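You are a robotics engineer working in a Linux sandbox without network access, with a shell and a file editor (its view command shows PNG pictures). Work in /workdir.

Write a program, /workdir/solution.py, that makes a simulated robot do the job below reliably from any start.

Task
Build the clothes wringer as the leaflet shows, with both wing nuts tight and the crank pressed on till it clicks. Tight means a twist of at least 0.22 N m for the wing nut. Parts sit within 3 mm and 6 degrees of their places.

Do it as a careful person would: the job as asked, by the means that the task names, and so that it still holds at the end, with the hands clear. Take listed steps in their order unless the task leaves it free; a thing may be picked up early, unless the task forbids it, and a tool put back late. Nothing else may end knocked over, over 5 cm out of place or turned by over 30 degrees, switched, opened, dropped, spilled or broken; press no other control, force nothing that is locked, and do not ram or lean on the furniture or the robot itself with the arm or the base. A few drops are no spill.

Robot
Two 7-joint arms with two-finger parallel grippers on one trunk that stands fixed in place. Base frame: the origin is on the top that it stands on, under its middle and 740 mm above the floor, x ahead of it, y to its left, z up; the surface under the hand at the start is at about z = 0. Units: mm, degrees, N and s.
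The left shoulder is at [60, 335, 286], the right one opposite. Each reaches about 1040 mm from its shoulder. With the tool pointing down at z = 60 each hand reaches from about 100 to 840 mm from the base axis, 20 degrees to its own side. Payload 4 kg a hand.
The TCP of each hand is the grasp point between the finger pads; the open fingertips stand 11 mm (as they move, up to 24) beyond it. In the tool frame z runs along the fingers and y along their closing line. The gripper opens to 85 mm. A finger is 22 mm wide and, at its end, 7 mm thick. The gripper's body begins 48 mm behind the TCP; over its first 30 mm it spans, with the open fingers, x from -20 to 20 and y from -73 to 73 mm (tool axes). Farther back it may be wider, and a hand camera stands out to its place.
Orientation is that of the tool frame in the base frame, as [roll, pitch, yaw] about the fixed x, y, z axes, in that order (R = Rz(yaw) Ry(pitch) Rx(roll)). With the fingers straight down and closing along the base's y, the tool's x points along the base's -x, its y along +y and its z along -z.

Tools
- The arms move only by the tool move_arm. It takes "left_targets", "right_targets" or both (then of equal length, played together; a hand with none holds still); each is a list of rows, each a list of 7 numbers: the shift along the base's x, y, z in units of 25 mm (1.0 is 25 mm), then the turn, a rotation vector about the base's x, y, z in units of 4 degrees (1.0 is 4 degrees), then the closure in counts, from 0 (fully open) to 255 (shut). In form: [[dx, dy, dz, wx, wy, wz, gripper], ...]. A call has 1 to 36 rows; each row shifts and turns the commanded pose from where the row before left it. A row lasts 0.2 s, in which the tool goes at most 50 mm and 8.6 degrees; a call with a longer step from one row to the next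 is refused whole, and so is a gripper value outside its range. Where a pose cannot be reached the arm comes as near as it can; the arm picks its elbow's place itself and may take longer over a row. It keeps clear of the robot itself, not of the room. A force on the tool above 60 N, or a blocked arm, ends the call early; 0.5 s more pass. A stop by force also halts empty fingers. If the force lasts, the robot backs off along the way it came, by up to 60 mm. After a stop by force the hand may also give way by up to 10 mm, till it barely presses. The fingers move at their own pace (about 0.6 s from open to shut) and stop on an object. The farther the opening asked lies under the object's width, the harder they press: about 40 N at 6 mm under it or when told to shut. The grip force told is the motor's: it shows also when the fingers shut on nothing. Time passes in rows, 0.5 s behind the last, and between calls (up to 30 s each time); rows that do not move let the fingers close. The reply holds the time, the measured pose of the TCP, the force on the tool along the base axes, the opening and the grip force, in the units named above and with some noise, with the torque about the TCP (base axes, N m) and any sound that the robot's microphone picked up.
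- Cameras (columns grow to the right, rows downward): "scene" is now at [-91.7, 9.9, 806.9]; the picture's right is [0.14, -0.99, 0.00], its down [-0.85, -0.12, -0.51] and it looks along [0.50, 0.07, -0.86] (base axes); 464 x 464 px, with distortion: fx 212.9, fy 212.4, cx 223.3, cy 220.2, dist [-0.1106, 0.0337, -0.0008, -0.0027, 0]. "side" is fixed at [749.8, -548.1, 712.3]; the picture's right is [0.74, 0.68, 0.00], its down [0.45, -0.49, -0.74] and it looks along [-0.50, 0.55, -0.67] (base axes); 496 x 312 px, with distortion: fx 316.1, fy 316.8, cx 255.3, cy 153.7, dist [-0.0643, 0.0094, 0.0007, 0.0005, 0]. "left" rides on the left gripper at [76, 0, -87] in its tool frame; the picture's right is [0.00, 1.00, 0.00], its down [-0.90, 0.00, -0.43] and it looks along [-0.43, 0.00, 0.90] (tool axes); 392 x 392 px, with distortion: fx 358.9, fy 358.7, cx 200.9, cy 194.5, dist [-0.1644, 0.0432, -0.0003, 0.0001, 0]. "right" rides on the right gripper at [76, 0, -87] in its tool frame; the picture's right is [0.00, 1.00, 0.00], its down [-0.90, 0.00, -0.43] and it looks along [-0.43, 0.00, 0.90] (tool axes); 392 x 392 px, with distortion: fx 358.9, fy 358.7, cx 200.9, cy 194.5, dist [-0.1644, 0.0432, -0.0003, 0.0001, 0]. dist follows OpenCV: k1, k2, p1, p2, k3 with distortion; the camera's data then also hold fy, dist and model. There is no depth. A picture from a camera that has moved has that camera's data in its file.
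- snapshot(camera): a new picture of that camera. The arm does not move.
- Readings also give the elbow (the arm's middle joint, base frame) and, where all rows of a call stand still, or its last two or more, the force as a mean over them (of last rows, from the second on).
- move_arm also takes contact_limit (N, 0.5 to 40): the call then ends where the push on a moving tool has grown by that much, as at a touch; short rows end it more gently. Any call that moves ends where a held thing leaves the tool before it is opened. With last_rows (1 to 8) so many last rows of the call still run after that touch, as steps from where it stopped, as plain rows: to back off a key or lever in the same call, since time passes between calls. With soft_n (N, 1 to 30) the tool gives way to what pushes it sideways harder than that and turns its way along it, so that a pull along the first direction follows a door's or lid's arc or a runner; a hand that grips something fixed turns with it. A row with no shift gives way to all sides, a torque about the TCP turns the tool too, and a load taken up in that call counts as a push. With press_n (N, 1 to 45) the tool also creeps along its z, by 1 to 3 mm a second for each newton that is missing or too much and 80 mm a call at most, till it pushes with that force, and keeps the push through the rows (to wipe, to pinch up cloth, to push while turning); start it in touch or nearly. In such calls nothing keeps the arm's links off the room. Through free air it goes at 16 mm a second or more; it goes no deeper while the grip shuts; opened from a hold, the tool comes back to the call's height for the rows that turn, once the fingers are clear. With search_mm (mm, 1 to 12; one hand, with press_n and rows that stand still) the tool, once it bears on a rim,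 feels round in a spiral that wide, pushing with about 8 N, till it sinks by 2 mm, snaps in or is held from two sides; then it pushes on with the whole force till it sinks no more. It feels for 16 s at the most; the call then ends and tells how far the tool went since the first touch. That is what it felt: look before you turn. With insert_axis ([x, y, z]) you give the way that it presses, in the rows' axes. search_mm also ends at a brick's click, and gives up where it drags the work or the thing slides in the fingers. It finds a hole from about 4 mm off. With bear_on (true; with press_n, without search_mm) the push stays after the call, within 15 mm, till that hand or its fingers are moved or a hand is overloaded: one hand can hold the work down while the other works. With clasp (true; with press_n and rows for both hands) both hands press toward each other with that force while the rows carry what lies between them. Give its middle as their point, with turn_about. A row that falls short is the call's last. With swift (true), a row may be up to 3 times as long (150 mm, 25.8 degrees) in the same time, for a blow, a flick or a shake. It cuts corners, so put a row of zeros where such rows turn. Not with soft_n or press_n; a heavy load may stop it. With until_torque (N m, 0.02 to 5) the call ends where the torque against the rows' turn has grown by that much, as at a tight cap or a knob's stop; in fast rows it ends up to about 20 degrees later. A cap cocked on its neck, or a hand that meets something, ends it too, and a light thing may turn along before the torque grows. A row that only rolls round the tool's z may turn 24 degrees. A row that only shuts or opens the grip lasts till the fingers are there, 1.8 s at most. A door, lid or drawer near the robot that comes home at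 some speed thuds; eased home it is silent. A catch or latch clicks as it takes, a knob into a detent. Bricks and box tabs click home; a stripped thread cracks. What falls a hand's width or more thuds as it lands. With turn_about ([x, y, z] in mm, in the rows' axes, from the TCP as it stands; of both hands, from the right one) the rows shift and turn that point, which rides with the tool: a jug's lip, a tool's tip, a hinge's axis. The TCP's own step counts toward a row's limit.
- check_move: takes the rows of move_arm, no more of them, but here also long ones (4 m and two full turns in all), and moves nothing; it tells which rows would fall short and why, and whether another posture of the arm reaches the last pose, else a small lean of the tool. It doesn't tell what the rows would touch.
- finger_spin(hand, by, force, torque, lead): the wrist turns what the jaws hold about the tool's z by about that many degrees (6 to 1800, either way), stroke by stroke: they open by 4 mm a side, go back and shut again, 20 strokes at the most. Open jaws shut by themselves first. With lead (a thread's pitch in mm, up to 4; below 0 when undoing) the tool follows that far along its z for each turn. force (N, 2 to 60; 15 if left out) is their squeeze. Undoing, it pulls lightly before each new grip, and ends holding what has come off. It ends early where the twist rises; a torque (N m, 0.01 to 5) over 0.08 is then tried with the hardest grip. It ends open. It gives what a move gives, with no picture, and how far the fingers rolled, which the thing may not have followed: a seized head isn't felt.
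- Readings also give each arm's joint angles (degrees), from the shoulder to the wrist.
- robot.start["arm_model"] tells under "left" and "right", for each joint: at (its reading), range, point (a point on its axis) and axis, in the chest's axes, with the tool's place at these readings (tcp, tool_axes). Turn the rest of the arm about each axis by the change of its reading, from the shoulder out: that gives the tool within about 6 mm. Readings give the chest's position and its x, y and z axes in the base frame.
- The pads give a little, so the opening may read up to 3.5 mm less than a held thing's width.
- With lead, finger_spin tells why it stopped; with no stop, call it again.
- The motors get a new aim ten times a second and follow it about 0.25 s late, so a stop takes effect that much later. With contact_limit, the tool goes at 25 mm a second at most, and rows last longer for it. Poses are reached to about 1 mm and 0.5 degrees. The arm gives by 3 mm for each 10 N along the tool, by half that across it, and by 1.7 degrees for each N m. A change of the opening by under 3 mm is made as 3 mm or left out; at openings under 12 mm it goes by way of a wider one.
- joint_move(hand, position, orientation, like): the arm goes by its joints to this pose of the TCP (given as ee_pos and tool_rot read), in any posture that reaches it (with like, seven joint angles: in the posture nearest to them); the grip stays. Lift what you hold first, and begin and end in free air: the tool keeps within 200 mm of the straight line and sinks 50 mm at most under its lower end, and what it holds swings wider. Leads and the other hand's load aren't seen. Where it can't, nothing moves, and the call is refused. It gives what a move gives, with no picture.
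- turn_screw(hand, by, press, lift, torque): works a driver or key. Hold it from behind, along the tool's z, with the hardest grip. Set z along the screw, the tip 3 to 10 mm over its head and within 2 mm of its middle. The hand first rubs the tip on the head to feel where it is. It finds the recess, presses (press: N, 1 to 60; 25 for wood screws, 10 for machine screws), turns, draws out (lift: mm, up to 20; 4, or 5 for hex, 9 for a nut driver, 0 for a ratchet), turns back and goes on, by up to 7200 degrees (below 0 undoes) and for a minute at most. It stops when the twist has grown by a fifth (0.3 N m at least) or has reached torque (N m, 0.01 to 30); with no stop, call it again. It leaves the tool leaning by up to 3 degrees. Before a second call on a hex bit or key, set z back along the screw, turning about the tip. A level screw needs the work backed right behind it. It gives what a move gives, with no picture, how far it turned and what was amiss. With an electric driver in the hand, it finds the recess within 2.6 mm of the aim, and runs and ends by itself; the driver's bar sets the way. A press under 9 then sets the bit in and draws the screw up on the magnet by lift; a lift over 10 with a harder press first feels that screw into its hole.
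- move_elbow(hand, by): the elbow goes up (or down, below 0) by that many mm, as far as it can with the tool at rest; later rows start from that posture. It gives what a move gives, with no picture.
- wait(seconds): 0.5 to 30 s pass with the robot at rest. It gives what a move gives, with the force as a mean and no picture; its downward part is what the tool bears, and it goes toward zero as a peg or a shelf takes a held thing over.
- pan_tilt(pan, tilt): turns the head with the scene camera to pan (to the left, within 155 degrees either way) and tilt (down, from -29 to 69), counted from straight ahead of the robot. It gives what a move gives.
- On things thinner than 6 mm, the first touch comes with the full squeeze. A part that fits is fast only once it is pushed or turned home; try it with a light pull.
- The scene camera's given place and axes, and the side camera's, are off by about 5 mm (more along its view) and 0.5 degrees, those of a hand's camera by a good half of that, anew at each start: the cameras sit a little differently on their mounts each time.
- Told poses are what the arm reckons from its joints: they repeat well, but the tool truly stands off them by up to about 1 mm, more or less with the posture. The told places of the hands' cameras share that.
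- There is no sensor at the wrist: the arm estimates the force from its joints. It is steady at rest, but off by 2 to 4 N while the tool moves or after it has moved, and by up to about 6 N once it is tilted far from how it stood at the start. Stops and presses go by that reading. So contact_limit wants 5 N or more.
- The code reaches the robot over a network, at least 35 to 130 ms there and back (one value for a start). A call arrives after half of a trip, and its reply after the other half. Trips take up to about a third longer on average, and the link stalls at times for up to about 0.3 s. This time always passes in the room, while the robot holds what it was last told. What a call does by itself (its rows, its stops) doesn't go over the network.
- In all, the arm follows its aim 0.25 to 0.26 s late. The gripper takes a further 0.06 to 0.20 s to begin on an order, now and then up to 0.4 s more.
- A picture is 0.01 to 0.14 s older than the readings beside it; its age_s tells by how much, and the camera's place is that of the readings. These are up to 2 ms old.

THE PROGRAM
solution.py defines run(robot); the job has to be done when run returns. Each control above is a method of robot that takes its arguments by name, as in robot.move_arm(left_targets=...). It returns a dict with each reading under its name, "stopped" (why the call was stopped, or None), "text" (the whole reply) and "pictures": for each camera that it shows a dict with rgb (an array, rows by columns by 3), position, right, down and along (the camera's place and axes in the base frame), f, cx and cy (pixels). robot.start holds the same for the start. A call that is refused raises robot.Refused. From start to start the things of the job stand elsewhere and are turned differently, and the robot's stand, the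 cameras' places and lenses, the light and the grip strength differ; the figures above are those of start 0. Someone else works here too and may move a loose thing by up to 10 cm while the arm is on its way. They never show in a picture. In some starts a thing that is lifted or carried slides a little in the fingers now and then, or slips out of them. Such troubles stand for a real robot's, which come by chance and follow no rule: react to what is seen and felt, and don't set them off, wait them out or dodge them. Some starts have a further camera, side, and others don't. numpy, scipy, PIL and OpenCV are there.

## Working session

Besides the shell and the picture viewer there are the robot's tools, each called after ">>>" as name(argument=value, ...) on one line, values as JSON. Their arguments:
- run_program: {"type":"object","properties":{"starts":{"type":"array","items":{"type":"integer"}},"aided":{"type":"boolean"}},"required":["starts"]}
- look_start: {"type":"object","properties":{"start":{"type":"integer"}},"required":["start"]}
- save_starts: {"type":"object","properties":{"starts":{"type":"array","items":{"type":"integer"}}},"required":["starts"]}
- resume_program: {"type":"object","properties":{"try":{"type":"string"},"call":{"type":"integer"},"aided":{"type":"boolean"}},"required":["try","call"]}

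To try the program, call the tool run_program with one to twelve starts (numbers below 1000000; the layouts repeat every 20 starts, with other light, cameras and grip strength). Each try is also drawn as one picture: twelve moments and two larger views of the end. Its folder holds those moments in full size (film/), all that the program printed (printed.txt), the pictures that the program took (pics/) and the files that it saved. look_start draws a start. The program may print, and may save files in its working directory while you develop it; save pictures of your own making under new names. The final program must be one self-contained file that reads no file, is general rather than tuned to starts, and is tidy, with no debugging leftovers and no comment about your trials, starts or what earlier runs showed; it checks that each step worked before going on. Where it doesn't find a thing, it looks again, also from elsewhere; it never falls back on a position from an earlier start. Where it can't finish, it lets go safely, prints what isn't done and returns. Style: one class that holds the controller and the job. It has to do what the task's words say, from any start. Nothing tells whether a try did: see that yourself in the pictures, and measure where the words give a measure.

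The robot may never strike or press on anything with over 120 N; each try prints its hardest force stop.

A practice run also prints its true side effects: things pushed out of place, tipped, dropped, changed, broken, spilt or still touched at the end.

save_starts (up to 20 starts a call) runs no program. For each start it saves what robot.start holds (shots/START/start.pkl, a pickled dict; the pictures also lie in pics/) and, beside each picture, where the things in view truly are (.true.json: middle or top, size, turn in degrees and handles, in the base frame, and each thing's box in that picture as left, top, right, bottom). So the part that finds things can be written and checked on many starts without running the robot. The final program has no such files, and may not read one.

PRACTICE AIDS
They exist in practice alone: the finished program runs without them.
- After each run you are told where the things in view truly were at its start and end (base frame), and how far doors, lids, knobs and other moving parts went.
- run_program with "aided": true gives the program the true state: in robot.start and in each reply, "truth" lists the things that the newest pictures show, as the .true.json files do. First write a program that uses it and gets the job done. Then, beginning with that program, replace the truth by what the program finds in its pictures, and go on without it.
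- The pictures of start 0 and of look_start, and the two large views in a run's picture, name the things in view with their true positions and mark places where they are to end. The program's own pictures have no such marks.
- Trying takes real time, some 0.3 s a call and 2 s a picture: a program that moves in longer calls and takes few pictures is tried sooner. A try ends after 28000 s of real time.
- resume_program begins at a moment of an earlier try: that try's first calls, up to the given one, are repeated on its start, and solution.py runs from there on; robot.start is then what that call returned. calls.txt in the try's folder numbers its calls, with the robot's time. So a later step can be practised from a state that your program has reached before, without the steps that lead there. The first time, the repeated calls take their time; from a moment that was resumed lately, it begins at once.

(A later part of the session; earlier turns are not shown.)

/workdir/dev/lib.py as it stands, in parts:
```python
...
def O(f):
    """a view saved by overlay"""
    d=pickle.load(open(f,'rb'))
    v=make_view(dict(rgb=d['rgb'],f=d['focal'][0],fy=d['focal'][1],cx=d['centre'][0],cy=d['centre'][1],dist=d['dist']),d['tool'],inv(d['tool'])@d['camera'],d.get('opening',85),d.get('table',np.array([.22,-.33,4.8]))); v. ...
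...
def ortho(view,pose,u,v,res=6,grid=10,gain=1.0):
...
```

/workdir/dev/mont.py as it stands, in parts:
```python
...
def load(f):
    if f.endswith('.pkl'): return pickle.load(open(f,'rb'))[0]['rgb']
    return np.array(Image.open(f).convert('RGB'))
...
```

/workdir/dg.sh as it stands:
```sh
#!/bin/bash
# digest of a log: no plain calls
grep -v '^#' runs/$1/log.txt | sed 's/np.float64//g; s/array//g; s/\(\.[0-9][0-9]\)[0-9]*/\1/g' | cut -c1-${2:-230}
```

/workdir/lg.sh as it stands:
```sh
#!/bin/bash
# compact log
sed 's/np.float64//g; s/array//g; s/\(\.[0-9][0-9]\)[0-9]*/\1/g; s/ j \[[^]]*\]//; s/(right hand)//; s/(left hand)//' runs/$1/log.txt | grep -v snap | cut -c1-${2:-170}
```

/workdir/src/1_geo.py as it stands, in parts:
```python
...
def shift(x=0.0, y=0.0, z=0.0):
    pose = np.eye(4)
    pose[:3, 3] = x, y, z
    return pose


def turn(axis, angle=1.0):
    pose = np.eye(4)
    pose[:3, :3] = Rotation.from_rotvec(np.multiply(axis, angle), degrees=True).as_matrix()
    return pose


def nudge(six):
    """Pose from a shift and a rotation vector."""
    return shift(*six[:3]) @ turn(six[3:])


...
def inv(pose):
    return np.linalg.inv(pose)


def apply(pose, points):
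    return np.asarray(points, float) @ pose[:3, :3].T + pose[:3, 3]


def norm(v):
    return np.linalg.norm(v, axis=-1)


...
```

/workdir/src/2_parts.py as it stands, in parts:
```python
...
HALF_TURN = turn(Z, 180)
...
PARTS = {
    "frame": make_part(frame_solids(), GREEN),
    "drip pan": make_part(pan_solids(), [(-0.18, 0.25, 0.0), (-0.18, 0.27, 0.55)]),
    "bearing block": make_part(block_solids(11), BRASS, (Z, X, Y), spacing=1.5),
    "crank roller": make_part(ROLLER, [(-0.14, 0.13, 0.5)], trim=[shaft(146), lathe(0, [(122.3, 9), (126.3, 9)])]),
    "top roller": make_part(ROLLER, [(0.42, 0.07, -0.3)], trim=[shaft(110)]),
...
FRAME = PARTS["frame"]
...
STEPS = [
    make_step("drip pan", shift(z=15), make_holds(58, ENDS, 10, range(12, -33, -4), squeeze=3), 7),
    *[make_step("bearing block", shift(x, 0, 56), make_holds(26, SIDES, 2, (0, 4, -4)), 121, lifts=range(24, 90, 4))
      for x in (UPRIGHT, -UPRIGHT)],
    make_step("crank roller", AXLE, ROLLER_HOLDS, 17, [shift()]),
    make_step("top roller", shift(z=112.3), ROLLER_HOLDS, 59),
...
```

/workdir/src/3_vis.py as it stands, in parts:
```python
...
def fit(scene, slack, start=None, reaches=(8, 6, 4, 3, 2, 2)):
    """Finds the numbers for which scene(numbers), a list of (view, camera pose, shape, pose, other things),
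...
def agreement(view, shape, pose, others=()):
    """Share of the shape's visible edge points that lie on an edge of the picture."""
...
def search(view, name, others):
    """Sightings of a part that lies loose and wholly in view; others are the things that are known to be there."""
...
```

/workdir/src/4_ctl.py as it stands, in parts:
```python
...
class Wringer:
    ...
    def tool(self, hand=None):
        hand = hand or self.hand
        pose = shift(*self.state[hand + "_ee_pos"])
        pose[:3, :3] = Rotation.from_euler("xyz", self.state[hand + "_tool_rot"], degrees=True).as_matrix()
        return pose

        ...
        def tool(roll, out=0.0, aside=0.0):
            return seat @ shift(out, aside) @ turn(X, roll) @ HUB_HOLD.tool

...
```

```bash
cd /workdir && ./lg.sh 023_start12 215 > /tmp/l12; grep -B3 'TROUBLE.*\(slipped\)' /tmp/l12; ./dg.sh 023_start12 190 | grep -v '^found\|^frame\|^calib\|^inspect' | awk '/KEEP pressure/{f=1} /KEEP leaf/{f=0} f'; ./dg.sh 023_start3 190 | grep -v '^found\|^calib\|^inspect' | awk '/KEEP drip/{f=1} /KEEP bearing/{f=0} f' | grep -v '^frame' | awk '!/^watch/ || NR<10'
```

```text
#319 t579/650 6 l [351.7 -206. 75.9] [179.9 -10. -0.2] F [0.4 -0.6 -0.1] T [0.1 0.12 -0.01] o 25.5 29.1
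#320 t581/653 10 l [352. -205.5 290. ] [-179.7 -10.1 -0.3] F [0.5 -0.1 -0.1] T [-0.04 0.15 0.06] o 25.5 28.8
#321 t584/657 13 l [322.3 79.1 289.4] [179.6 -8.7 -57.8] F [0.4 -1. 0.3] T [0.23 0.13 0.15] o 18.3 0.1 stopped in row 10 : the held thing left the tool; the commanded pose is now the measured one ['heard: thud']
TROUBLE pressure block it slipped out of the fingers
==== KEEP pressure block 296
plan pressure block 0.42 left ((0.14), (7.44e-05), ((0.27), 0), ([-0. , -8.2 , 28.85, 7.85, 7.85, -89.75]), (179.79), (103.26))
plan pressure block 0.47 left ((0.19), (7.67e-05), ((0.27), 0), ([-0. , -8.2 , 28.85, 7.85, 7.85, -89.75]), (179.29), (103.26))
near [-0.87 -0.43 0. ] [359.87 -205.47 17.05] [0.01 -0.01 0.64] 0.92 0.77 TRUE [361.0, -205.0, 18.0] y-90.0 t0 d[-0.47 1.13 0.95]
near [-0.83 -0.59 0.07] [359.91 -205.63 17.11] [0.05 -0.02 0.57] 0.83 0.78 TRUE [361.0, -205.0, 18.0] y-90.0 t0 d[-0.63 1.09 0.89]
held [-0.66 -0.08 -0.48 0.06 0.27 -0.04] seen [-0.74 -0.1 -0.24 0.01 0.13 -0.09] 0.8 0.8 TRUE [361.0, -206.0, 18.0] y-90.0 t0 d[0.04 1.08 0.89]
TROUBLE pressure block it slipped out of the fingers
missing []
SEATED pressure block False [-0.09 -0.49 -0.01 0.05 -0.2 -0. ] 0.45 0.09 TRUE [310.0, -31.0, 14.0] y-4.0 t180 d[49.42 120.84 -117.77]
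SEATED pressure block False [0.39 -0.5 0.02 0.05 -0.19 -0.06] 0.44 0.09 TRUE [310.0, -31.0, 14.0] y-4.0 t180 d[48.82 120.91 -117.79]
plan pressure block 0.34 left ((0.05), (0.00), ((0.27), 0), ([-0. , -8.2 , 28.85, 7.85, 7.85, -89.75]), (87.95), (103.26))
plan pressure block 0.37 right ((0.06), (0.00), ((0.29), 0), ([0. , 8.2 , 28.85, -7.85, 7.85, 89.75]), (-93.55), (-76.72))
near [0.24 0.65 -0.09] [309.24 -30.26 16.87] [-0.01 0.01 -0.74] 0.86 0.77 TRUE [310.0, -31.0, 14.0] y-4.0 t180 d[-0.81 0.68 -2.87]
near [0.52 0.45 -0.29] [309.52 -30.45 16.67] [-0.03 0. -0.88] 0.79 0.8 TRUE [310.0, -31.0, 14.0] y-4.0 t180 d[-0.52 0.51 -2.67]
held [-0.21 0.03 -0.08 -0.16 0.09 0.29] seen [-1.45 -0.18 2.46 -0.15 -0.12 0.09] 0.66 0.9 TRUE [309.0, -31.0, 14.0] y-5.0 t180 d[-0.1 0.61 -2.67]
watch [0.01 0.01 0.26 0. -0.17 -0.01] 0.28 0.82 TRUE [347.0, 29.0, 260.0] y13.0 t180 d[0.13 0.85 -2.1 ]
watch [-0.16 0.03 0.68 0.03 -0.29 0.02] 0.76 0.9 TRUE [332.0, 97.0, 185.0] y14.0 t180 d[-0.31 0.75 -2.67]
POKE pressure block (0, 0) 2.61
watch [0.21 0.35 -0.92 -0.2 2.4 0.26] 1.99 0.58 TRUE [331.0, 97.0, 139.0] y14.0 t180 d[0.04 0.76 -2.18]
POKE pressure block (1, 0) 4.25
watch [0.16 0.13 -0.9 0.01 1.88 0.08] 1.62 0.61 TRUE [331.0, 97.0, 138.0] y14.0 t180 d[0.64 1.42 -4.01]
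POKE pressure block (-1, 0) 8.12
watch [-0.81 -0.2 0.75 -0.03 1.85 -0.06] 0.82 0.59 TRUE [332.0, 98.0, 142.0] y14.0 t180 d[0.21 1.34 -4.57]
POKE pressure block (0, 1) 12.85
watch [-0.57 -0.06 -0.1 -0.11 3.14 -0.15] 1.34 0.64 TRUE [331.0, 97.0, 146.0] y14.0 t179 d[0.49 2.08 -4.53]
POKE pressure block (0, -1) 14.9
watch [-0.6 -0.1 0.09 -0.18 2.66 -0.15] 1.03 0.65 TRUE [331.0, 97.0, 148.0] y14.0 t180 d[0.68 1.87 -4.49]
POKE pressure block (2, 0) 21.91
watch [-0.85 -0.32 1.53 -0.11 -0.23 -0.31] 1.85 0.78 TRUE [331.0, 97.0, 155.0] y14.0 t179 d[0.65 2.22 -5.11]
POKE pressure block (-2, 0) 3.78
watch [-0.31 -0.18 0.49 0.01 0.24 0.31] 0.54 0.62 TRUE [332.0, 98.0, 137.0] y14.0 t179 d[0.29 0.6 -3.5 ]
POKE pressure block (1.2, 1.2) 9.57
watch [0.6 0.14 -1.28 -0.21 1.71 0.01] 2.13 0.63 TRUE [331.0, 97.0, 145.0] y13.0 t179 d[0.15 1.32 -3.04]
POKE pressure block (-1.2, -1.2) 5.23
watch [-0.99 -0.22 1.12 -0.06 0.34 -0.07] 1.37 0.6 TRUE [332.0, 98.0, 138.0] y14.0 t179 d[-0.02 2.05 -5.16]
POKE pressure block (1.2, -1.2) 4.72
watch [-0.03 0.12 -1.21 -0.01 2.94 0.1 ] 2.24 0.53 TRUE [331.0, 97.0, 137.0] y14.0 t179 d[0.27 2.6 -4.86]
POKE pressure block (-1.2, 1.2) 11.51
watch [-1.55 -0.25 1.47 -0.1 2.45 -0.07] 1.39 0.72 TRUE [332.0, 97.0, 144.0] y14.0 t180 d[0.46 3.4 -6.16]
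POKE pressure block (0, 2) 18.73
watch [-1.23 -0.27 1.96 0.02 -0.59 -0.39] 2.56 0.72 TRUE [331.0, 97.0, 151.0] y14.0 t180 d[0.81 3.07 -5.87]
POKE pressure block (0, -2) 20.93
TROUBLE pressure block it does not go in
watch [-0.92 -0.18 1.63 0.15 0. -0.05] 1.89 0.87 TRUE [309.0, -32.0, 43.0] y-5.0 t180 d[0.39 1.3 -4.4 ]
missing []
SEATED pressure block False [-0.2 -0.45 0.09 0.05 -0.14 0.05] 0.42 0.09
SEATED pressure block False [-1.75 -0.41 0.26 0.04 -0.05 0.07] 0.56 0.08
plan pressure block 0.38 right ((0.08), (7.51e-05), ((0.29), 0), ([0. , 8.2 , 28.85, -7.85, 7.85, 89.75]), (-179.89), (-76.72))
plan pressure block 0.38 right ((0.07), (7.62e-05), ((0.29), 0), ([0. , 8.2 , 28.85, -7.85, 7.85, 89.75]), (179.86), (-76.72))
near [-0.6 -0.74 -0.11] [422.09 -205.39 16.95] [0.01 -0.02 0.11] 0.94 0.8
near [-0.61 -0.86 0.04] [422.09 -205.52 17.1 ] [0.02 -0.03 -0.23] 0.88 0.8
held [-0.49 -0.14 0.59 0.01 0.28 -0.17] seen [-0.7 -0.13 1.19 0.01 -0.14 -0.16] 0.87 0.88
watch [-0.06 0.12 0.1 -0.01 -0.02 0.28] 0.19 0.84
watch [-0.09 -0. 0.04 0.01 0.1 0.06] 0.06 0.86
POKE pressure block (0, 0) -0.78
SEATED pressure block True [0.01 -0.05 0.09 0.07 0.14 -0.19] 0.86 0.52
==== KEEP pressure block 522
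plan pressure block 0.4 left ((0.10), (0.00), ((0.29), 0), ([-0. , -8.2 , 28.85, 7.85, 7.85, -89.75]), (85.88), (103.26))
near [-0.36 -0.36 -0.07] [308.55 -31.32 16.79] [-0.01 0.01 -0.04] 0.8 0.75
near [-0.29 -0.27 -0.49] [308.62 -31.23 16.38] [-0.01 0.01 -0.5 ] 0.78 0.75
held [-1.14 0.15 0.1 -0.08 0.17 0.52] seen [-1.86 0.03 2.57 -0.01 -0.5 0.49] 0.64 0.79 TRUE [309.0, -30.0, 14.0] y-5.0 t180 d[-1.53 -0.85 -2.37]
watch [-0.52 -0.1 0.99 0.05 -0.09 -0.08] 1.15 0.81 TRUE [501.0, 210.0, 259.0] y14.0 t180 d[-1.76 -0.71 -2.05]
watch [-0.34 -0.09 0.85 0.05 -0.27 -0.1 ] 0.99 0.76 TRUE [516.0, 142.0, 185.0] y14.0 t180 d[-1.38 -0.76 -2.71]
POKE pressure block (0, 0) 2.53
watch [-0.19 -0.07 0.57 -0.06 -0.1 0.02] 0.62 0.67 TRUE [516.0, 142.0, 139.0] y14.0 t180 d[-1.45 -0.73 -2.35]
POKE pressure block (1, 0) 2.27
SEATED pressure block True [0.65 -0.6 0.16 -0.01 0.25 -0.05] 0.87 0.6 TRUE [516.0, 142.0, 132.0] y14.0 t180 d[-1.12 -0.05 0.34]
==== KEEP drip pan 55
plan drip pan 0.54 right ((0.45), (0.00), ((0.08), 0), ([-7.4 , 0. , 29.26, -15.69, 0. , 179.32]), (-179.98), (-97.36))
near [0.59 0.5 0.23] [280.8 294.27 3.98] [-0.33 0.05 0.11] 0.85 0.96 TRUE [280.0, 293.0, 15.0] y0.0 t0 d[-0.81 -1.27 0.02]
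near [0.57 0.53 0.39] [280.79 294.29 4.14] [-0.76 0.05 0.05] 0.72 0.93 TRUE [280.0, 293.0, 15.0] y0.0 t0 d[-0.79 -1.29 -0.16]
held [-1.59 -0.29 0.6 0.07 -0.14 -0.04] seen [-1.1 0.17 -2.12 -0.11 -1.11 -0.25] 0.7 0.67 TRUE [280.0, 294.0, 15.0] y0.0 t0 d[-0.73 -1.17 -0.16]
watch [0.52 -0.34 1.6 0.64 0.42 0.3 ] 1.86 0.64 TRUE [276.0, 52.0, 270.0] y83.0 t1 d[-1.22 -0.28 -0.46]
watch [0.01 -0.27 -0.44 -0.04 -1.45 0.37] 2.05 0.6 TRUE [344.0, 42.0, 42.0] y83.0 t1 d[-2.61 0.04 1.41]
POKE drip pan (0, 0) 5.12
watch [0.31 -0.03 -0.02 -0.07 -1.08 0.08] 1.42 0.61 TRUE [345.0, 43.0, 39.0] y83.0 t0 d[-1.72 -0.6 1.03]
POKE drip pan (1, 0) 5.87
POKE drip pan (-1, 0) 3.25
POKE drip pan (0, 1) 5.09
POKE drip pan (0, -1) 4.73
POKE drip pan (2, 0) 5.05
POKE drip pan (-2, 0) 10.3
POKE drip pan (1.2, 1.2) 16.76
POKE drip pan (-1.2, -1.2) 23.49
POKE drip pan (1.2, -1.2) 9.66
POKE drip pan (-1.2, 1.2) 15.13
POKE drip pan (0, 2) 21.83
POKE drip pan (0, -2) 13.67
TROUBLE drip pan it does not go in
missing []
SEATED drip pan False [-1.05 0.84 -0.17 -0. 0.18 -0.48] 0.24 0.0 TRUE [281.0, 294.0, 15.0] y1.0 t0 d[241.07 96.29 -10.06]
SEATED drip pan False [-0.66 0.52 -0.17 0.03 0.04 -0.35] 0.25 0.0 TRUE [281.0, 294.0, 15.0] y1.0 t0 d[240.86 96.08 -10.7 ]
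plan drip pan 0.67 left ((0.58), (0.00), ((0.08), 0), ([-7.4 , 0. , 29.26, -15.69, 0. , 179.32]), (0.67), (82.65))
near [0.5 -0.27 0.5 ] [281.49 294.4 4.59] [-0.17 -0.05 -0.03] 0.9 0.94 TRUE [281.0, 294.0, 15.0] y1.0 t0 d[0.5 0.39 -0.59]
near [0.37 -0.37 0.72] [281.36 294.3 4.8 ] [-0.3 -0.1 -0.06] 0.61 0.92 TRUE [281.0, 294.0, 15.0] y1.0 t0 d[0.36 0.29 -0.8 ]
held [-1.38 0.07 -0.18 0.11 -0.18 0.24] seen [-0.84 0.05 -0.75 -0.27 -1.19 0.09] 0.49 0.59 TRUE [281.0, 294.0, 15.0] y1.0 t0 d[2.04 0.36 -0.8 ]
POKE drip pan (0, 0) 4.45
POKE drip pan (1, 0) 4.3
POKE drip pan (-1, 0) 0.9
SEATED drip pan True [-0.91 -0.32 1.04 -0.45 -0.86 -0.27] 0.82 0.96 TRUE [343.0, 40.0, 26.0] y82.0 t0 d[-1.3 0.95 -1.02]
```

```bash
cd /workdir && ls runs/023_start3 | grep '^o0[5-9].*jpg' | tr '\n' ' '; cat dev/lib.py dev/mont.py | head -70
```

```text
o055_survey0.jpg o055_survey1.jpg o055_survey2.jpg o055_survey3.jpg o055_survey4.jpg o059_inspect.jpg o067_near.jpg o070_near.jpg o073_held.jpg o079_aim.jpg o083_aim.jpg o087_aim.jpg o091_aim.jpg o095_aim.jpg o099_aim.jpg import sys,pickle,json,glob,os,time
sys.path.insert(0,'/workdir/dev')
from mont import mont
import re
_src=''.join(open(f'/workdir/src/{f}').read() for f in ('1_geo.py','0_dev.py','2_parts.py','3_vis.py'))
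exec(_src)
def log(*a): print(*a)
SETS=['/workdir/runs/006_start3','/workdir/runs/006_start16']+[f'/workdir/runs/007_start{s}' for s in (12,25,49,77,104,131)]
NOMINAL=np.eye(4); NOMINAL[:3,:3]=np.array([[0,1,0],[-np.cos(np.radians(25.5)),0,-np.sin(np.radians(25.5))],[-np.sin(np.radians(25.5)),0,np.cos(np.radians(25.5))]]).T; NOMINAL[:3,3]=[76,0,-87]
CAL=pickle.load(open('/workdir/dev/cal.pkl','rb'))
TABLE={D+h[:4]:tint(np.median(np.vstack([pickle.load(open(f'{D}/{h}_s{i}.pkl','rb'))[0]['rgb'].reshape(-1,3) for i in (0,1)]),0)) for D in SETS for h in SIDE}
def V(f,cal=None):
    p,o=pickle.load(open(f,'rb'))[:2]
    tool=camera_of(p)@inv(NOMINAL)
    v=make_view(p,tool,NOMINAL if cal is None else NOMINAL@nudge(cal[3:9]),85,TABLE.get(f.rsplit('/',1)[0]+f.rsplit('/',1)[1][:4],np.array([.22,-.33,4.8]))); v.name=f; v.truth=o.get('truth'); return v
def L(D,h,n,cal=True): return V(f'{D}/{h}_{n}.pkl' if os.path.exists(f'{D}/{h}_{n}.pkl') else f'{D}/{n}.pkl',CAL[D,h] if cal else None)
def O(f):
    """a view saved by overlay"""
    d=pickle.load(open(f,'rb'))
    v=make_view(dict(rgb=d['rgb'],f=d['focal'][0],fy=d['focal'][1],cx=d['centre'][0],cy=d['centre'][1],dist=d['dist']),d['tool'],inv(d['tool'])@d['camera'],d.get('opening',85),d.get('table',np.array([.22,-.33,4.8]))); v.poses=d['poses']; v.name=f; return v
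def truth(d,name=None): return [t for t in json.load(open(d+'/truth.json')) if name in (None,t['name'])]
def draw(view,items,scale=3,crop=None,raw=False,gain=1.0):
    im=cv2.resize((view.rgb*gain).clip(0,255).astype(np.uint8),None,fx=scale,fy=scale,interpolation=cv2.INTER_CUBIC)
    allp=[]
    for it in items:
        _,px,nn=seen_edges(view,*it)
        allp.append(px)
        if not raw:
            for q in px: cv2.circle(im,tuple(int(round(x)) for x in (q+0.5)*scale-0.5),1,(0,255,255),-1)
    if crop:
        c=(np.vstack(allp).min(0)+np.vstack(allp).max(0))/2*scale if sum(map(len,allp)) else np.array(im.shape[1::-1])/2
        im=cv2.getRectSubPix(im,(crop,crop),tuple(np.round(c)))
    return im[::-1,::-1].copy()
def ortho(view,pose,u,v,res=6,grid=10,gain=1.0):
    U,W=np.meshgrid(np.arange(u[0],u[1],1/res),np.arange(v[1],v[0],-1/res))
    im=sample(view.rgb,project(view,apply(pose,np.stack([U,W,0*U],-1)))); im=(im*gain).clip(0,255).astype(np.uint8)
    for a in range(int(np.ceil(u[0]/grid))*grid,int(u[1]),grid):
        x=int(round((a-u[0])*res)); im[::6,x]=(0,255,255); cv2.putText(im,str(a),(x+2,12),0,0.4,(255,255,255),1)
    for b in range(int(np.ceil(v[0]/grid))*grid+grid*(v[0]%grid==0),int(v[1]),grid):
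        y=int(round((v[1]-b)*res)); im[y,::6]=(0,255,255); cv2.putText(im,str(b),(0,y-2),0,0.4,(255,255,255),1)
    return im
import sys,pickle,numpy as np,cv2,json
from PIL import Image
def load(f):
    if f.endswith('.pkl'): return pickle.load(open(f,'rb'))[0]['rgb']
    return np.array(Image.open(f).convert('RGB'))
def mont(fs,cols,scale=1,rot=False,out='/tmp/m.png',label=True):
    ims=[]
    for f in fs:
        im=load(f) if isinstance(f,str) else f
        if rot: im=im[::-1,::-1]
        im=cv2.resize(im,None,fx=scale,fy=scale,interpolation=cv2.INTER_CUBIC if scale>=1 else cv2.INTER_AREA)
        if label and isinstance(f,str): cv2.putText(im,f.split('/')[-1][:-4],(3,14),0,0.5,(255,255,0),1)
        ims.append(im)
    h=max(i.shape[0] for i in ims); w=max(i.shape[1] for i in ims)
    rows=(len(ims)+cols-1)//cols
    W=np.zeros((rows*h,cols*w,3),np.uint8)
    for k,im in enumerate(ims): W[(k//cols)*h:(k//cols)*h+im.shape[0],(k%cols)*w:(k%cols)*w+im.shape[1]]=im
    Image.fromarray(W).save(out)
if __name__=='__main__':
    a=sys.argv
    mont(a[5:],int(a[2]),float(a[3]),a[4]=='r',a[1])
```

```bash
cd /workdir && python3 dev/mont.py /tmp/m.png 2 0.8 n runs/023_start3/o070_near.jpg runs/023_start3/o073_held.jpg runs/023_start3/o079_aim.jpg runs/023_start3/o083_aim.jpg
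```

```text
(no output)
```

View /tmp/m.png

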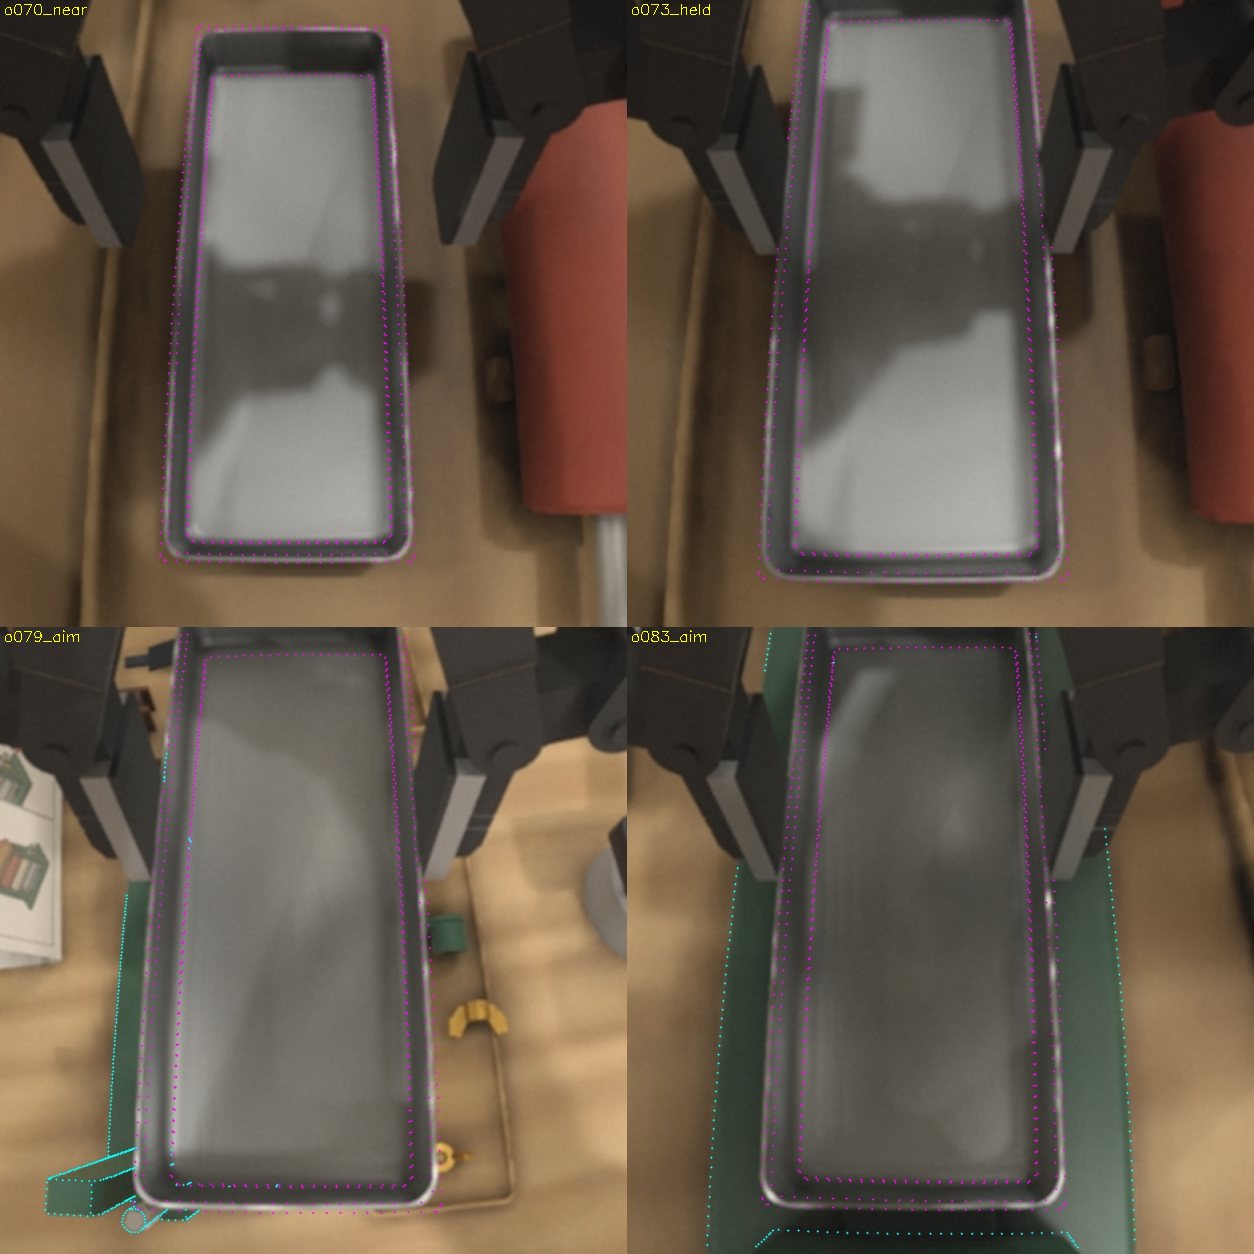

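```bash
cd /workdir && ls runs/023_start3/pics | head -20 | tr '\n' ' '; python3 - <<'E'
exec(open('/workdir/dev/lib.py').read())
import glob
D='/workdir/runs/007_start25'
print(os.listdir(D))
d=pickle.load(open('/workdir/runs/023_start3/o083_aim.pkl','rb')); print(d.keys())
fs=sorted(glob.glob('/workdir/runs/023_start3/o*_seated.pkl'))[:3]; print(fs)
ims=[]
for f in fs:
    v=O(f); d=pickle.load(open(f,'rb'))
    ims.append(ortho(v,d['frame']@shift(z=15),(-125,125),(-60,60),res=4,gain=1.6))
Image=__import__('PIL.Image').Image
Image.fromarray(np.vstack(ims[:2])).save('/tmp/m.png')
E
```

```text
000_left.json 000_left.png 000_right.json 000_right.png 000_scene.json 000_scene.png 000_side.json 000_side.png 009_left.json 009_left.png 014_left.json 014_left.png 023_right.json 023_right.png 028_right.json 028_right.png 033_right.json 033_right.png 038_right.json 038_right.png ['right_wringer-crank0.pkl', 'left_s0.pkl', 'left_c2.pkl', 'right_pressure-block1.pkl', 'log.txt', 'film', 'calls.txt', 'left_wing-nut0.pkl', 'solution.py', 'right_c3.pkl', 'right_top-bar0.pkl', 'left_c1.pkl', 'left_drip-pan0.pkl', 'right_s0.pkl', 'left_c3.pkl', 'right_bearing-block1.pkl', 'right_bearing-block0.pkl', 'left_wing-nut1.pkl', 'right_s1.pkl', 'right_c0.pkl', 'left_crank-roller0.pkl', 'left_s1.pkl', 'right_c2.pkl', 'printed.txt', 'left_c0.pkl', 'pics', 'right_pressure-block0.pkl', 'right_leaf-spring0.pkl', 'left_top-roller0.pkl', 'right_c1.pkl', 'film.png', 'truth.json']
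dict_keys(['rgb', 'tool', 'camera', 'focal', 'centre', 'dist', 'poses', 'opening', 'table', 'truth', 'frame', 'nbuilt', 'hand'])
['/workdir/runs/023_start3/o1043_seated.pkl', '/workdir/runs/023_start3/o179_seated.pkl', '/workdir/runs/023_start3/o183_seated.pkl']
```

View /tmp/m.png

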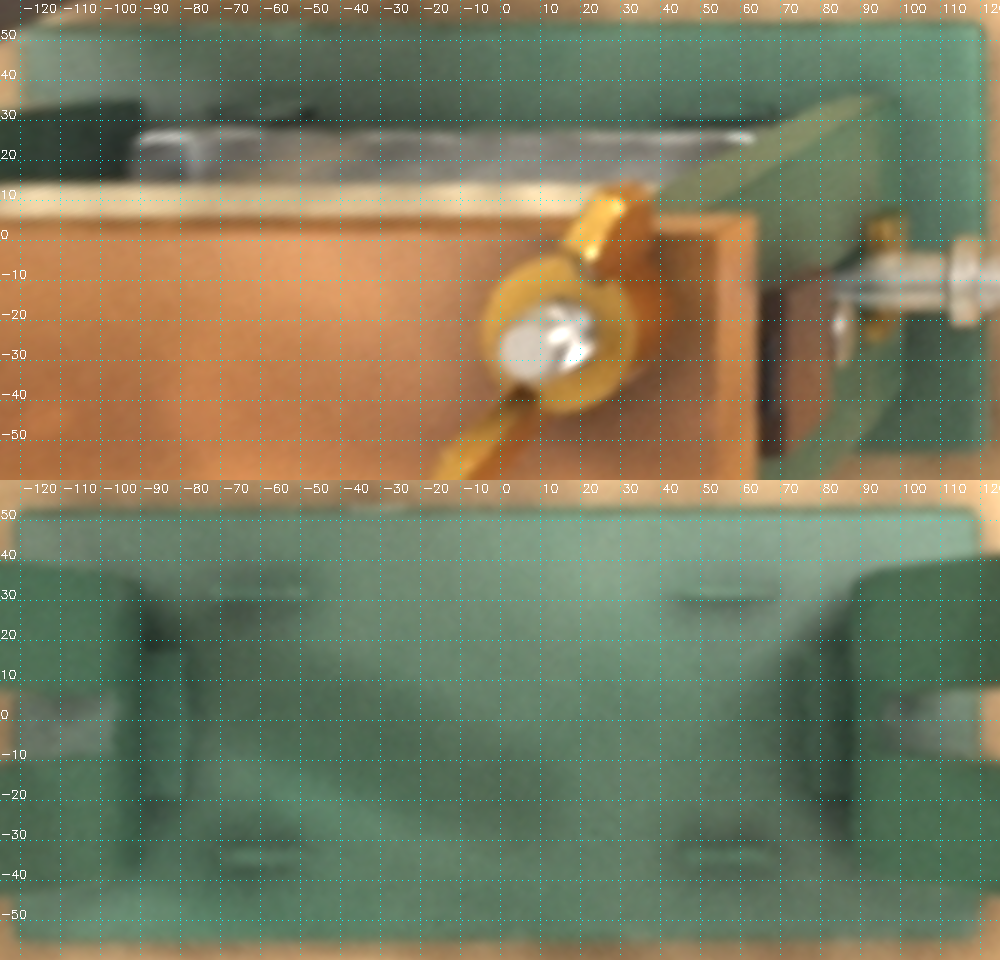

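```bash
cd /workdir && for s in 12 26; do for h in l r; do echo "$s $h: $(grep "move_elbow $h" runs/023_start$s/log.txt | sed 's/^#\([0-9]*\).* j \[\([-0-9]*\) [-0-9]* \([-0-9]*\) .*/\2/' | tr '\n' ' ')"; done; done; grep -h 'out of reach' runs/023_start{9,12}/log.txt | cut -c1-420; grep -h 'joint_move' runs/*/log.txt | head -5 | cut -c1-400; python3 - <<'E'
import pickle
s=pickle.load(open('/workdir/shots/0/start.pkl','rb'))
for h in ('left','right'):
    for j in s['arm_model'][h]['joints'] if 'joints' in s['arm_model'][h] else [s['arm_model'][h]]: print(h,j)
E
```

```text
12 l: -59 -67 -50 -165 -156 -140 -119 -175 -114 -122 -100 -176 -138 -106 -97 -160 -135 -91 -153 -167 -102 -116 -135 -120 -134 -164 -119 -155 -40 -49 -28 -58 -66 73 111 172 148 35 36 48 -9 0 72 52 72 118 128 138 147 169 148 141 131 152 172 140 148 
12 r: 15 17 -1 -21 -17 -1 18 70 64 40 18 65 -2 -7 -26 -5 -23 -3 -17 0 1 -14 -35 5 -3 -4 -3 -1 72 20 -14 30 -43 -29 -13 -13 -22 -11 22 14 22 21 12 -7 38 -10 -1 -11 37 17 -4 35 -14 56 26 -7 38 -15 16 2 -5 30 -19 33 21 -1 27 1 53 
26 l: 2 -13 6 -36 -16 -4 50 58 -15 120 143 152 132 143 168 137 137 137 150 170 147 162 142 162 11 27 12 31 10 -34 71 -18 144 134 142 146 143 166 55 15 -6 28 -11 -7 43 2 -7 41 24 -9 46 -15 -16 73 1 117 128 136 101 94 168 148 148 148 146 133 143 145 143 20 72 117 128 136 140 158 148 137 128 147 147 138 144 
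26 r: -44 -16 -28 -53 -2 17 16 72 -2 -29 -36 -2 -1 -16 -37 3 -16 1 10 -8 -32 10 -9 8 2 -10 -19 17 0 18 25 13 -8 20 2 20 1 20 2 1 -17 -33 -10 -14 -7 -6 -20 -41 0 -9 -33 -22 29 7 -13 40 48 26 5 47 -11 -3 -15 19 1 -20 22 -21 37 14 -19 23 -24 -7 -19 -26 11 -17 25 13 -8 20 -20 19 
#138 t266/307 25 l [194.3 -299.5 289.9] [180. -19.8 -179.6] F [0. 0.7 1.2] T [-0.05 0.04 0.11] o 85.1 0.0 j [-18 2 -4 118 101] ['left hand out of reach, approached as far as the arm can: row 24 (row 24: joint 4, 6 at its end (1 is at the shoulder); short by 5.0 mm and 1.0 degrees)']
#140 t269/309 2 l [194.7 -300.8 290.4] [-179.8 -19.8 -179.5] F [0. 1.4 1.2] T [-0.09 0.09 0.07] o 85.1 0.0 j [-18 1 -4 118 101] ['left hand out of reach, approached as far as the arm can: row 1 (row 1: joint 4, 6 at its end (1 is at the shoulder); short by 5.0 mm and 0.0 degrees)']
#62 t109/129 16 l [336.9 291.2 289.5] [179.9 -9.7 -176.7] F [-0.5 1. -0.9] T [-0.05 0.04 0.14] o 85.3 0.0 j [-175 106 -1 79 176] ['left hand out of reach, approached as far as the arm can: row 15 (row 15: joint 1, 3, 7 at its end (1 is at the shoulder); short by 2.0 mm and 3.0 degrees)']
#64 t111/131 8 l [336.2 289.1 234.8] [179.4 -9.5 -177.6] F [-0.6 0. -0.7] T [0.17 0. 0.17] o 85.3 0.0 j [-172 113 -1 69 176] ['left hand out of reach, approached as far as the arm can: row 3 (row 3: joint 3, 7 at its end (1 is at the shoulder); short by 11.0 mm and 1.0 degrees)']
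left {'at': [-1.68, 16.06, -34.86, 83.93, 9.16, 82.87, 146.75], 'range': [[-175.0, 175.0], [-126.0, 126.0], [-175.0, 175.0], [2.0, 145.0], [-175.0, 175.0], [-117.0, 117.0], [-175.0, 175.0]], 'point': [[60.0, 330.0, -128.3], [59.8, 335.4, 0.0], [117.8, 343.5, 202.2], [172.6, 339.8, 405.4], [342.2, 221.1, 380.6], [430.0, 163.3, 367.4], [429.9, 163.1, 200.0]], 'axis': [[0.0, 0.0, -1.0], [-0.0294, 0.9996, 0.0], [0.2765, 0.0081, 0.961], [0.525, 0.8363, -0.1581], [0.8297, -0.5443, -0.124], [0.5485, 0.8362, -0.0001], [0.0, -0.0002, -1.0]], 'slides': [False, False, False, False, False, False, False], 'tcp': [429.9, 163.1, 57.9], 'tool_axes': [[-1.0, 0.0003, 0.0], [0.0003, 1.0, -0.0002], [0.0, -0.0002, -1.0]]}
right {'at': [16.55, 9.8, -24.04, 86.86, 4.07, 84.18, 139.2], 'range': [[-175.0, 175.0], [-126.0, 126.0], [-175.0, 175.0], [2.0, 145.0], [-175.0, 175.0], [-117.0, 117.0], [-175.0, 175.0]], 'point': [[60.0, -330.0, -128.3], [61.5, -335.2, 0.0], [97.7, -331.1, 207.3], [127.9, -316.0, 415.1], [281.0, -176.0, 394.5], [360.8, -107.2, 383.7], [360.9, -107.2, 216.3]], 'axis': [[0.0, 0.0, 1.0], [-0.2848, 0.9586, 0.0], [-0.1631, -0.0485, -0.9854], [-0.6449, 0.7611, 0.0693], [-0.7544, -0.6485, 0.1012], [-0.652, 0.7582, -0.0013], [-0.0011, 0.0008, 1.0]], 'slides': [False, False, False, False, False, False, False], 'tcp': [361.0, -107.3, 74.2], 'tool_axes': [[-1.0, 0.0019, -0.0011], [0.0019, 1.0, -0.0008], [0.0011, -0.0008, -1.0]]}
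```

```bash
cd /workdir && cat > dev/t_slide.py <<'E'
exec(open('/workdir/dev/lib.py').read())
import glob
for D in sys.argv[1:]:
    fs=sorted(glob.glob(f'/workdir/runs/{D}/o*_held.pkl')+glob.glob(f'/workdir/runs/{D}/o*_aim.pkl'),key=lambda f:int(re.search(r'/o(\d+)_',f).group(1)))
    out=[];k=0
    for f in fs:
        d=pickle.load(open(f,'rb')); T=d['tool']
        ts=[t for t in d['truth'] or [] if t['name'].replace('wringer ','') in PARTS and 'frame' not in t['name']]
        if 'held' in f:
            k=0; ref=None
            if ts:
                t=min(ts,key=lambda t:norm(np.array(t['centre'])-d['poses'][0][:3,3]))
                if norm(np.array(t['centre'])-d['poses'][0][:3,3])<40: ref=(t['name'],apply(inv(T),t['centre']),t['tilt']); out.append('\n'+f.split('/')[-1][:5]+' '+t['name'])
            continue
        k+=1
        if ref is None or k>2: continue
        c=[t for t in ts if t['name']==ref[0]]
        if not c: continue
        t=min(c,key=lambda t:norm(apply(inv(T),t['centre'])-ref[1]))
        out.append(f"{np.round(np.array(t['centre'])-apply(T,ref[1]),1)} t{t['tilt']-ref[2]}")
    print(D,' '.join(out))
E
python3 dev/t_slide.py 023_start26 023_start12 023_start9 023_start3 | tr -s ' '
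```

```text
023_start26 
o074_ drip pan [-0.2 0.5 -0.2] t1 [0.2 0.6 0.5] t1 
o227_ bearing block 
o291_ bearing block 
o357_ bearing block [ 0.7 -1.2 -0.3] t1 [ 1. -1. -0.5] t1 
o396_ bearing block [-0.3 0.5 0.7] t0 [-0.1 0.5 0.5] t1 
o449_ crank roller [ 1.4 -0.8 1. ] t0 [ 1.8 -0.5 0.2] t1 
o483_ top roller [-0.5 -0.4 0.1] t0 [-1.3 0.3 -0.5] t0 
o519_ pressure block [-0.3 1.5 -2.1] t2 [-0.3 0.5 -2.2] t0 
o555_ pressure block [-0. -0.1 0.5] t0 [0.2 0.4 0.3] t0 
o594_ leaf spring 
o655_ leaf spring [-0.1 0.9 -0.5] t0 [-0.7 1.1 -1.2] t0 
o687_ top bar [-0. 0.9 0. ] t0 [-0.5 1.5 -0.1] t0 
o771_ wing nut [-0.2 -0.1 -0.2] t1 [ 0. -0.5 -0.5] t1
023_start12 
o122_ drip pan [ 0.1 -0.2 0.1] t0 [-0. 0.1 -0.1] t0 
o158_ bearing block [-0.2 -0.4 0.8] t0 [-0.5 -0.6 -0.1] t0 
o213_ bearing block [-0.4 -0.6 -0.2] t0 [ 0.1 -0.1 -0. ] t0 
o246_ crank roller [ 0.8 0.8 -0. ] t0 [-0.1 1.5 -0.5] t0 
o279_ top roller [ 0.7 0.4 -0.7] t0 [ 0.5 0.3 -0.3] t0 
o318_ pressure block 
o380_ pressure block [-0.2 -0.3 0.6] t0 [ 0.2 -0.1 -0. ] t0 
o541_ pressure block [ 0.3 -0.1 0.3] t0 [-0.1 -0.1 -0.3] t0 
o584_ leaf spring [-0.4 0.1 -0.6] t1 [ 0.3 -0.5 -0.5] t1 
o619_ top bar [0.4 0.1 0.4] t0 [0.9 0.9 0.1] t0 
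o658_ wing nut [-0.9 0.4 -0.3] t0 [-0.9 0.5 -0.3] t0
023_start9 
o074_ drip pan [ 1.1 -0.4 -0. ] t0 [ 1.3 0.6 -0.3] t1 
o107_ bearing block [ 0.2 -0.8 -2.3] t3 [ 0.2 -0.8 -2.6] t2 
o149_ bearing block [1.1 0.1 0.1] t1 [ 1.7 -0.7 0.1] t0 
o198_ crank roller [ 0.3 -0.7 1.3] t0 [ 0.9 -0.1 1. ] t0 
o234_ top roller [ 1.3 -0.2 0.4] t0 [0.6 0. 0.1] t0 
o267_ pressure block [-0.1 0.4 0.1] t0 [-0.3 1. 0.3] t0 
o300_ pressure block [-0.4 -0.9 -1.7] t1 [ 0.2 -0.5 -1.9] t1 
o340_ leaf spring [ 0.6 -0.5 -1.7] t1 [ 1.1 0.4 -1.4] t0 
o372_ top bar [1.2 0.1 0. ] t0 [ 1.5 -0.8 -0.4] t0 
o410_ wing nut [-0.7 0. -3.3] t0 [ 0.2 -0.1 -3.3] t1
023_start3 
o073_ drip pan [-1.1 -0.3 -0.3] t1 [-2. -0.7 0.1] t1 
o202_ drip pan [-1.2 0.3 -0.1] t1 [-0.4 0.5 -0. ] t0 
o249_ bearing block [-0.3 -0.8 -0.1] t0 [-1. -1. 0.3] t1 
o293_ bearing block [ 0. 0.2 -0.6] t0 [ 0.3 -0.9 -0.3] t0 
o326_ crank roller [-0.7 -0.8 0.6] t0 [ 0.2 -0.4 -0. ] t0 
o360_ top roller [ 0.2 -1. -0.5] t0 [-0.4 -0.4 -0.5] t0 
o399_ pressure block [-0.2 0. -0.1] t0 [0. 0.3 0.4] t0 
o435_ pressure block [ 0.4 -1.1 0.1] t0 [ 0.6 -1.5 -0. ] t0 
o483_ leaf spring [-0.2 -0.2 0.3] t0 [-0.6 0.3 -0.6] t0 
o518_ top bar [-0.4 -0.2 -0.3] t0 [-0.1 0.1 -0.2] t0 
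o564_ wing nut [-0.4 -0.6 -1.1] t0 [-0.8 -0.5 -0.4] t0
```

```bash
cd /workdir && cat > dev/t_hand.py <<'E'
exec(open('/workdir/dev/lib.py').read())
import glob
def in_hand2(view, part, held, others=(), slack=(0.7, 0.3, 2.5, 0.3, 2, 0.4)):
    axes = view.tool @ shift(z=15) @ turn(Y, np.degrees(np.arctan2(-view.tool[2,0], -view.tool[2,2])))
    def moved(six): return axes @ nudge(six) @ inv(axes) @ view.tool @ held
    n = fit(lambda six: [(view, view.camera, part, moved(six), others)], slack, reaches=(10, 8, 6, 4, 3, 2, 2))
    return inv(view.tool) @ moved(n), n
for D in sys.argv[1:]:
    fs=sorted(glob.glob(f'/workdir/runs/{D}/o*_held.pkl')+glob.glob(f'/workdir/runs/{D}/o*_aim.pkl'),key=lambda f:int(re.search(r'/o(\d+)_',f).group(1)))
    out=[];k=0
    for f in fs:
        d=pickle.load(open(f,'rb')); v=O(f); st=STEPS[d['nbuilt']]; part=st.part
        if 'held' in f:
            k=0; held=inv(v.tool)@d['poses'][0]; seen,n=in_hand2(v,part,held); out.append('\n'+f.split('/')[-1][1:4]+' '+st.name[:8]+f" a{agreement(v,part,v.tool@seen):.2f}|"); continue
        k+=1
        if k>5: continue
        others=[(FRAME,d['frame'])]+[(s.part,d['frame']@s.seat) for s in STEPS[:d['nbuilt']]]
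        new,n=in_hand2(v,part,seen,others)
        slid=norm(apply(new,part.corners)-apply(seen,part.corners)).mean()
        a0,a1=agreement(v,part,v.tool@seen,others),agreement(v,part,v.tool@new,others)
        out.append(f"({n[0]:.1f} {n[2]:.1f} {n[4]:.1f} s{slid:.1f} {100*a0:.0f}>{100*a1:.0f})")
    print(D,' '.join(out))
E
python3 dev/t_hand.py 023_start26 023_start12 023_start9 023_start3 | tr -s ' ' | grep '('
```

```text
074 drip pan a0.58| (0.3 0.2 -1.0 s1.4 38>59) (0.3 0.1 -0.8 s1.1 44>49) 
357 bearing a0.89| (0.0 -0.2 0.1 s0.2 89>89) (0.0 -0.3 -0.0 s0.3 92>92) 
396 bearing a0.77| (-0.1 0.0 -0.1 s0.1 82>87) (-0.1 0.5 -0.2 s0.5 90>87) (-0.1 -0.1 0.4 s0.1 85>86) (-0.1 -0.2 0.6 s0.2 78>81) (-0.1 -0.1 0.1 s0.2 79>84) 
449 crank ro a0.70| (-0.3 -0.0 0.4 s0.8 78>91) (-0.3 -0.2 0.6 s1.2 75>84) 
483 top roll a0.79| (-0.0 0.1 0.1 s0.2 79>79) (-0.0 0.1 0.1 s0.1 82>82) 
519 pressure a0.86| (-0.1 3.1 -1.5 s3.3 58>77) (-0.0 3.1 -1.2 s3.2 67>85) 
555 pressure a0.84| (-0.1 0.1 0.0 s0.2 77>77) (-0.2 0.2 0.2 s0.2 83>82) 
655 leaf spr a0.97| (0.1 0.1 -0.0 s0.2 98>96) (0.3 -1.1 0.5 s1.1 84>83) 
687 top bar a0.91| (0.1 0.1 -0.0 s0.1 90>89) (0.1 0.1 -0.0 s0.2 90>90) 
771 wing nut a0.91| (0.0 0.1 0.1 s0.1 92>92) (0.1 -0.2 -0.4 s0.2 90>90) (0.1 -0.1 -0.4 s0.2 89>89) (0.1 -0.2 -0.4 s0.2 91>90) (0.1 -0.2 -0.4 s0.2 92>91)
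122 drip pan a0.63| (-0.2 -0.5 0.3 s0.8 59>71) (0.1 -0.0 -0.6 s0.9 55>65) 
158 bearing a0.78| (-0.0 0.3 -0.3 s0.4 75>78) (0.1 0.0 -0.3 s0.1 76>73) (-0.2 0.4 -0.0 s0.5 71>67) (-0.2 0.4 -0.1 s0.5 65>69) (-0.0 0.1 -0.3 s0.2 68>74) 
213 bearing a0.78| (0.1 -0.2 -0.1 s0.2 79>81) (0.2 -0.3 0.4 s0.5 80>81) 
246 crank ro a0.95| (-0.0 0.0 0.0 s0.1 94>94) (-0.0 -0.2 0.1 s0.2 97>97) 
279 top roll a0.79| (-0.0 -0.0 -0.0 s0.0 82>82) (-0.0 0.0 0.0 s0.1 82>82) 
380 pressure a0.86| (-0.2 0.7 -0.1 s0.7 79>81) (-0.2 1.0 -0.2 s1.0 88>90) (0.3 -0.0 0.3 s0.5 74>63) (0.1 0.5 1.3 s0.7 68>70) (0.1 0.9 1.1 s1.0 66>72) 
505 pressure a0.87| (-0.0 0.1 -0.0 s0.2 87>85) (-0.0 0.0 0.0 s0.1 86>86) 
541 pressure a0.74| (-0.3 1.0 -0.2 s1.1 79>80) (-0.3 1.0 -0.4 s1.1 74>79) (-0.2 0.8 -0.2 s0.9 84>85) 
584 leaf spr a0.99| (-0.1 -0.1 0.1 s0.1 93>95) (0.0 -0.6 -0.8 s1.0 95>94) 
619 top bar a0.94| (0.0 -0.1 -0.1 s0.2 95>96) (0.0 -0.1 -0.1 s0.1 93>94) 
658 wing nut a0.93| (0.2 -0.3 -0.1 s0.4 90>89) (0.2 -0.2 -0.0 s0.3 93>91)
074 drip pan a0.60| (1.2 1.4 0.2 s2.0 36>62) (0.3 1.0 -0.3 s1.3 42>56) 
107 bearing a0.84| (0.1 2.6 1.5 s2.7 60>86) (0.0 2.5 1.5 s2.6 59>85) (0.2 1.8 0.9 s1.8 71>82) 
149 bearing a0.85| (0.2 0.1 -0.2 s0.2 85>81) (0.1 0.6 -0.4 s0.6 87>88) (0.1 0.4 -0.4 s0.5 87>88) (0.1 0.4 -0.3 s0.4 87>90) (0.1 0.3 -0.3 s0.4 88>89) 
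198 crank ro a0.75| (-0.0 -0.0 0.1 s0.2 78>77) (-0.3 -0.1 0.3 s0.7 81>87) 
234 top roll a0.80| (1.5 0.1 -0.8 s1.9 76>83) (0.1 -0.1 0.2 s0.4 75>77) 
267 pressure a0.85| (-0.4 0.9 -0.1 s1.0 77>78) (-0.2 0.8 -0.5 s0.9 76>79) 
300 pressure a0.81| (-0.1 1.8 0.2 s1.8 57>86) (-0.1 1.8 0.1 s1.8 58>82) (0.2 1.4 0.3 s1.5 62>82) (0.1 1.4 0.3 s1.5 60>80) 
340 leaf spr a0.98| (0.2 1.2 1.1 s1.6 68>93) (0.2 0.9 1.1 s1.5 68>91) 
372 top bar a0.95| (0.2 0.0 0.0 s0.2 90>90) (0.1 0.1 0.0 s0.1 90>89) 
410 wing nut a0.90| (0.4 2.3 -0.2 s2.3 15>88) (0.3 2.4 -0.2 s2.4 22>91)
073 drip pan a0.70| (0.5 2.1 0.4 s2.2 28>57) (0.4 1.3 -1.0 s1.9 35>57) (0.3 1.8 -0.9 s2.0 36>49) (0.3 1.2 -2.0 s2.9 33>58) (0.2 2.2 -2.4 s3.2 39>51) 
202 drip pan a0.55| (1.0 -0.8 -0.3 s1.4 49>69) (1.6 0.6 1.1 s2.3 42>46) (1.4 0.2 1.3 s2.2 44>46) (1.4 0.3 1.2 s2.1 44>47) 
249 bearing a0.78| (0.0 -0.0 0.1 s0.1 79>80) (0.1 -0.4 -0.0 s0.4 81>80) 
293 bearing a0.71| (0.1 0.1 -0.6 s0.2 76>73) (-0.1 0.3 -0.2 s0.3 72>74) 
326 crank ro a0.76| (-0.1 -0.0 0.2 s0.4 84>88) (-0.2 -0.1 0.2 s0.5 83>81) 
360 top roll a0.80| (-0.1 0.0 -0.0 s0.1 80>81) (-0.1 0.1 0.1 s0.2 84>82) 
399 pressure a0.77| (-0.1 0.1 -0.1 s0.2 82>83) (-0.1 0.1 -0.2 s0.2 78>79) 
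435 pressure a0.71| (-0.2 0.3 -0.1 s0.4 70>71) (-0.0 -0.1 -0.1 s0.1 67>68) (-0.0 -0.1 -0.2 s0.1 67>68) (0.0 -0.1 -0.3 s0.1 67>66) (0.1 -0.3 -0.2 s0.3 69>68) 
483 leaf spr a0.90| (-0.1 0.1 0.1 s0.2 98>98) (-0.0 -1.2 -1.0 s1.4 85>87) 
518 top bar a0.92| (-0.0 0.2 -0.0 s0.2 87>88) (-0.1 0.2 0.1 s0.2 88>89) (-0.1 0.2 0.4 s0.8 88>91) (0.0 0.1 0.5 s0.8 89>88) 
564 wing nut a0.88| (0.0 0.0 0.2 s0.1 88>88) (0.0 -0.1 -0.3 s0.1 85>84) (0.0 -0.2 -0.3 s0.2 84>84) (0.0 -0.2 -0.4 s0.2 86>88)
```

```bash
cd /workdir && python3 - <<'E'
exec(open('/workdir/dev/lib.py').read())
from PIL import Image
ims=[]
for f in ['023_start3/o073_held','023_start3/o083_aim','023_start9/o074_held','023_start12/o122_held']:
    v=O(f'/workdir/runs/{f}.pkl')
    ims.append(np.hstack([ortho(v,v.poses[0]@shift(z=22),(40,85),(-36,36),res=6,grid=5,gain=1.5), ]) if apply(inv(v.poses[0]),v.camera[:3,3])[0]>0 else ortho(v,v.poses[0]@HALF_TURN@shift(z=22),(40,85),(-36,36),res=6,grid=5,gain=1.5))
Image.fromarray(np.hstack(ims)).save('/tmp/m.png')
E
```

```text
(no output)
```

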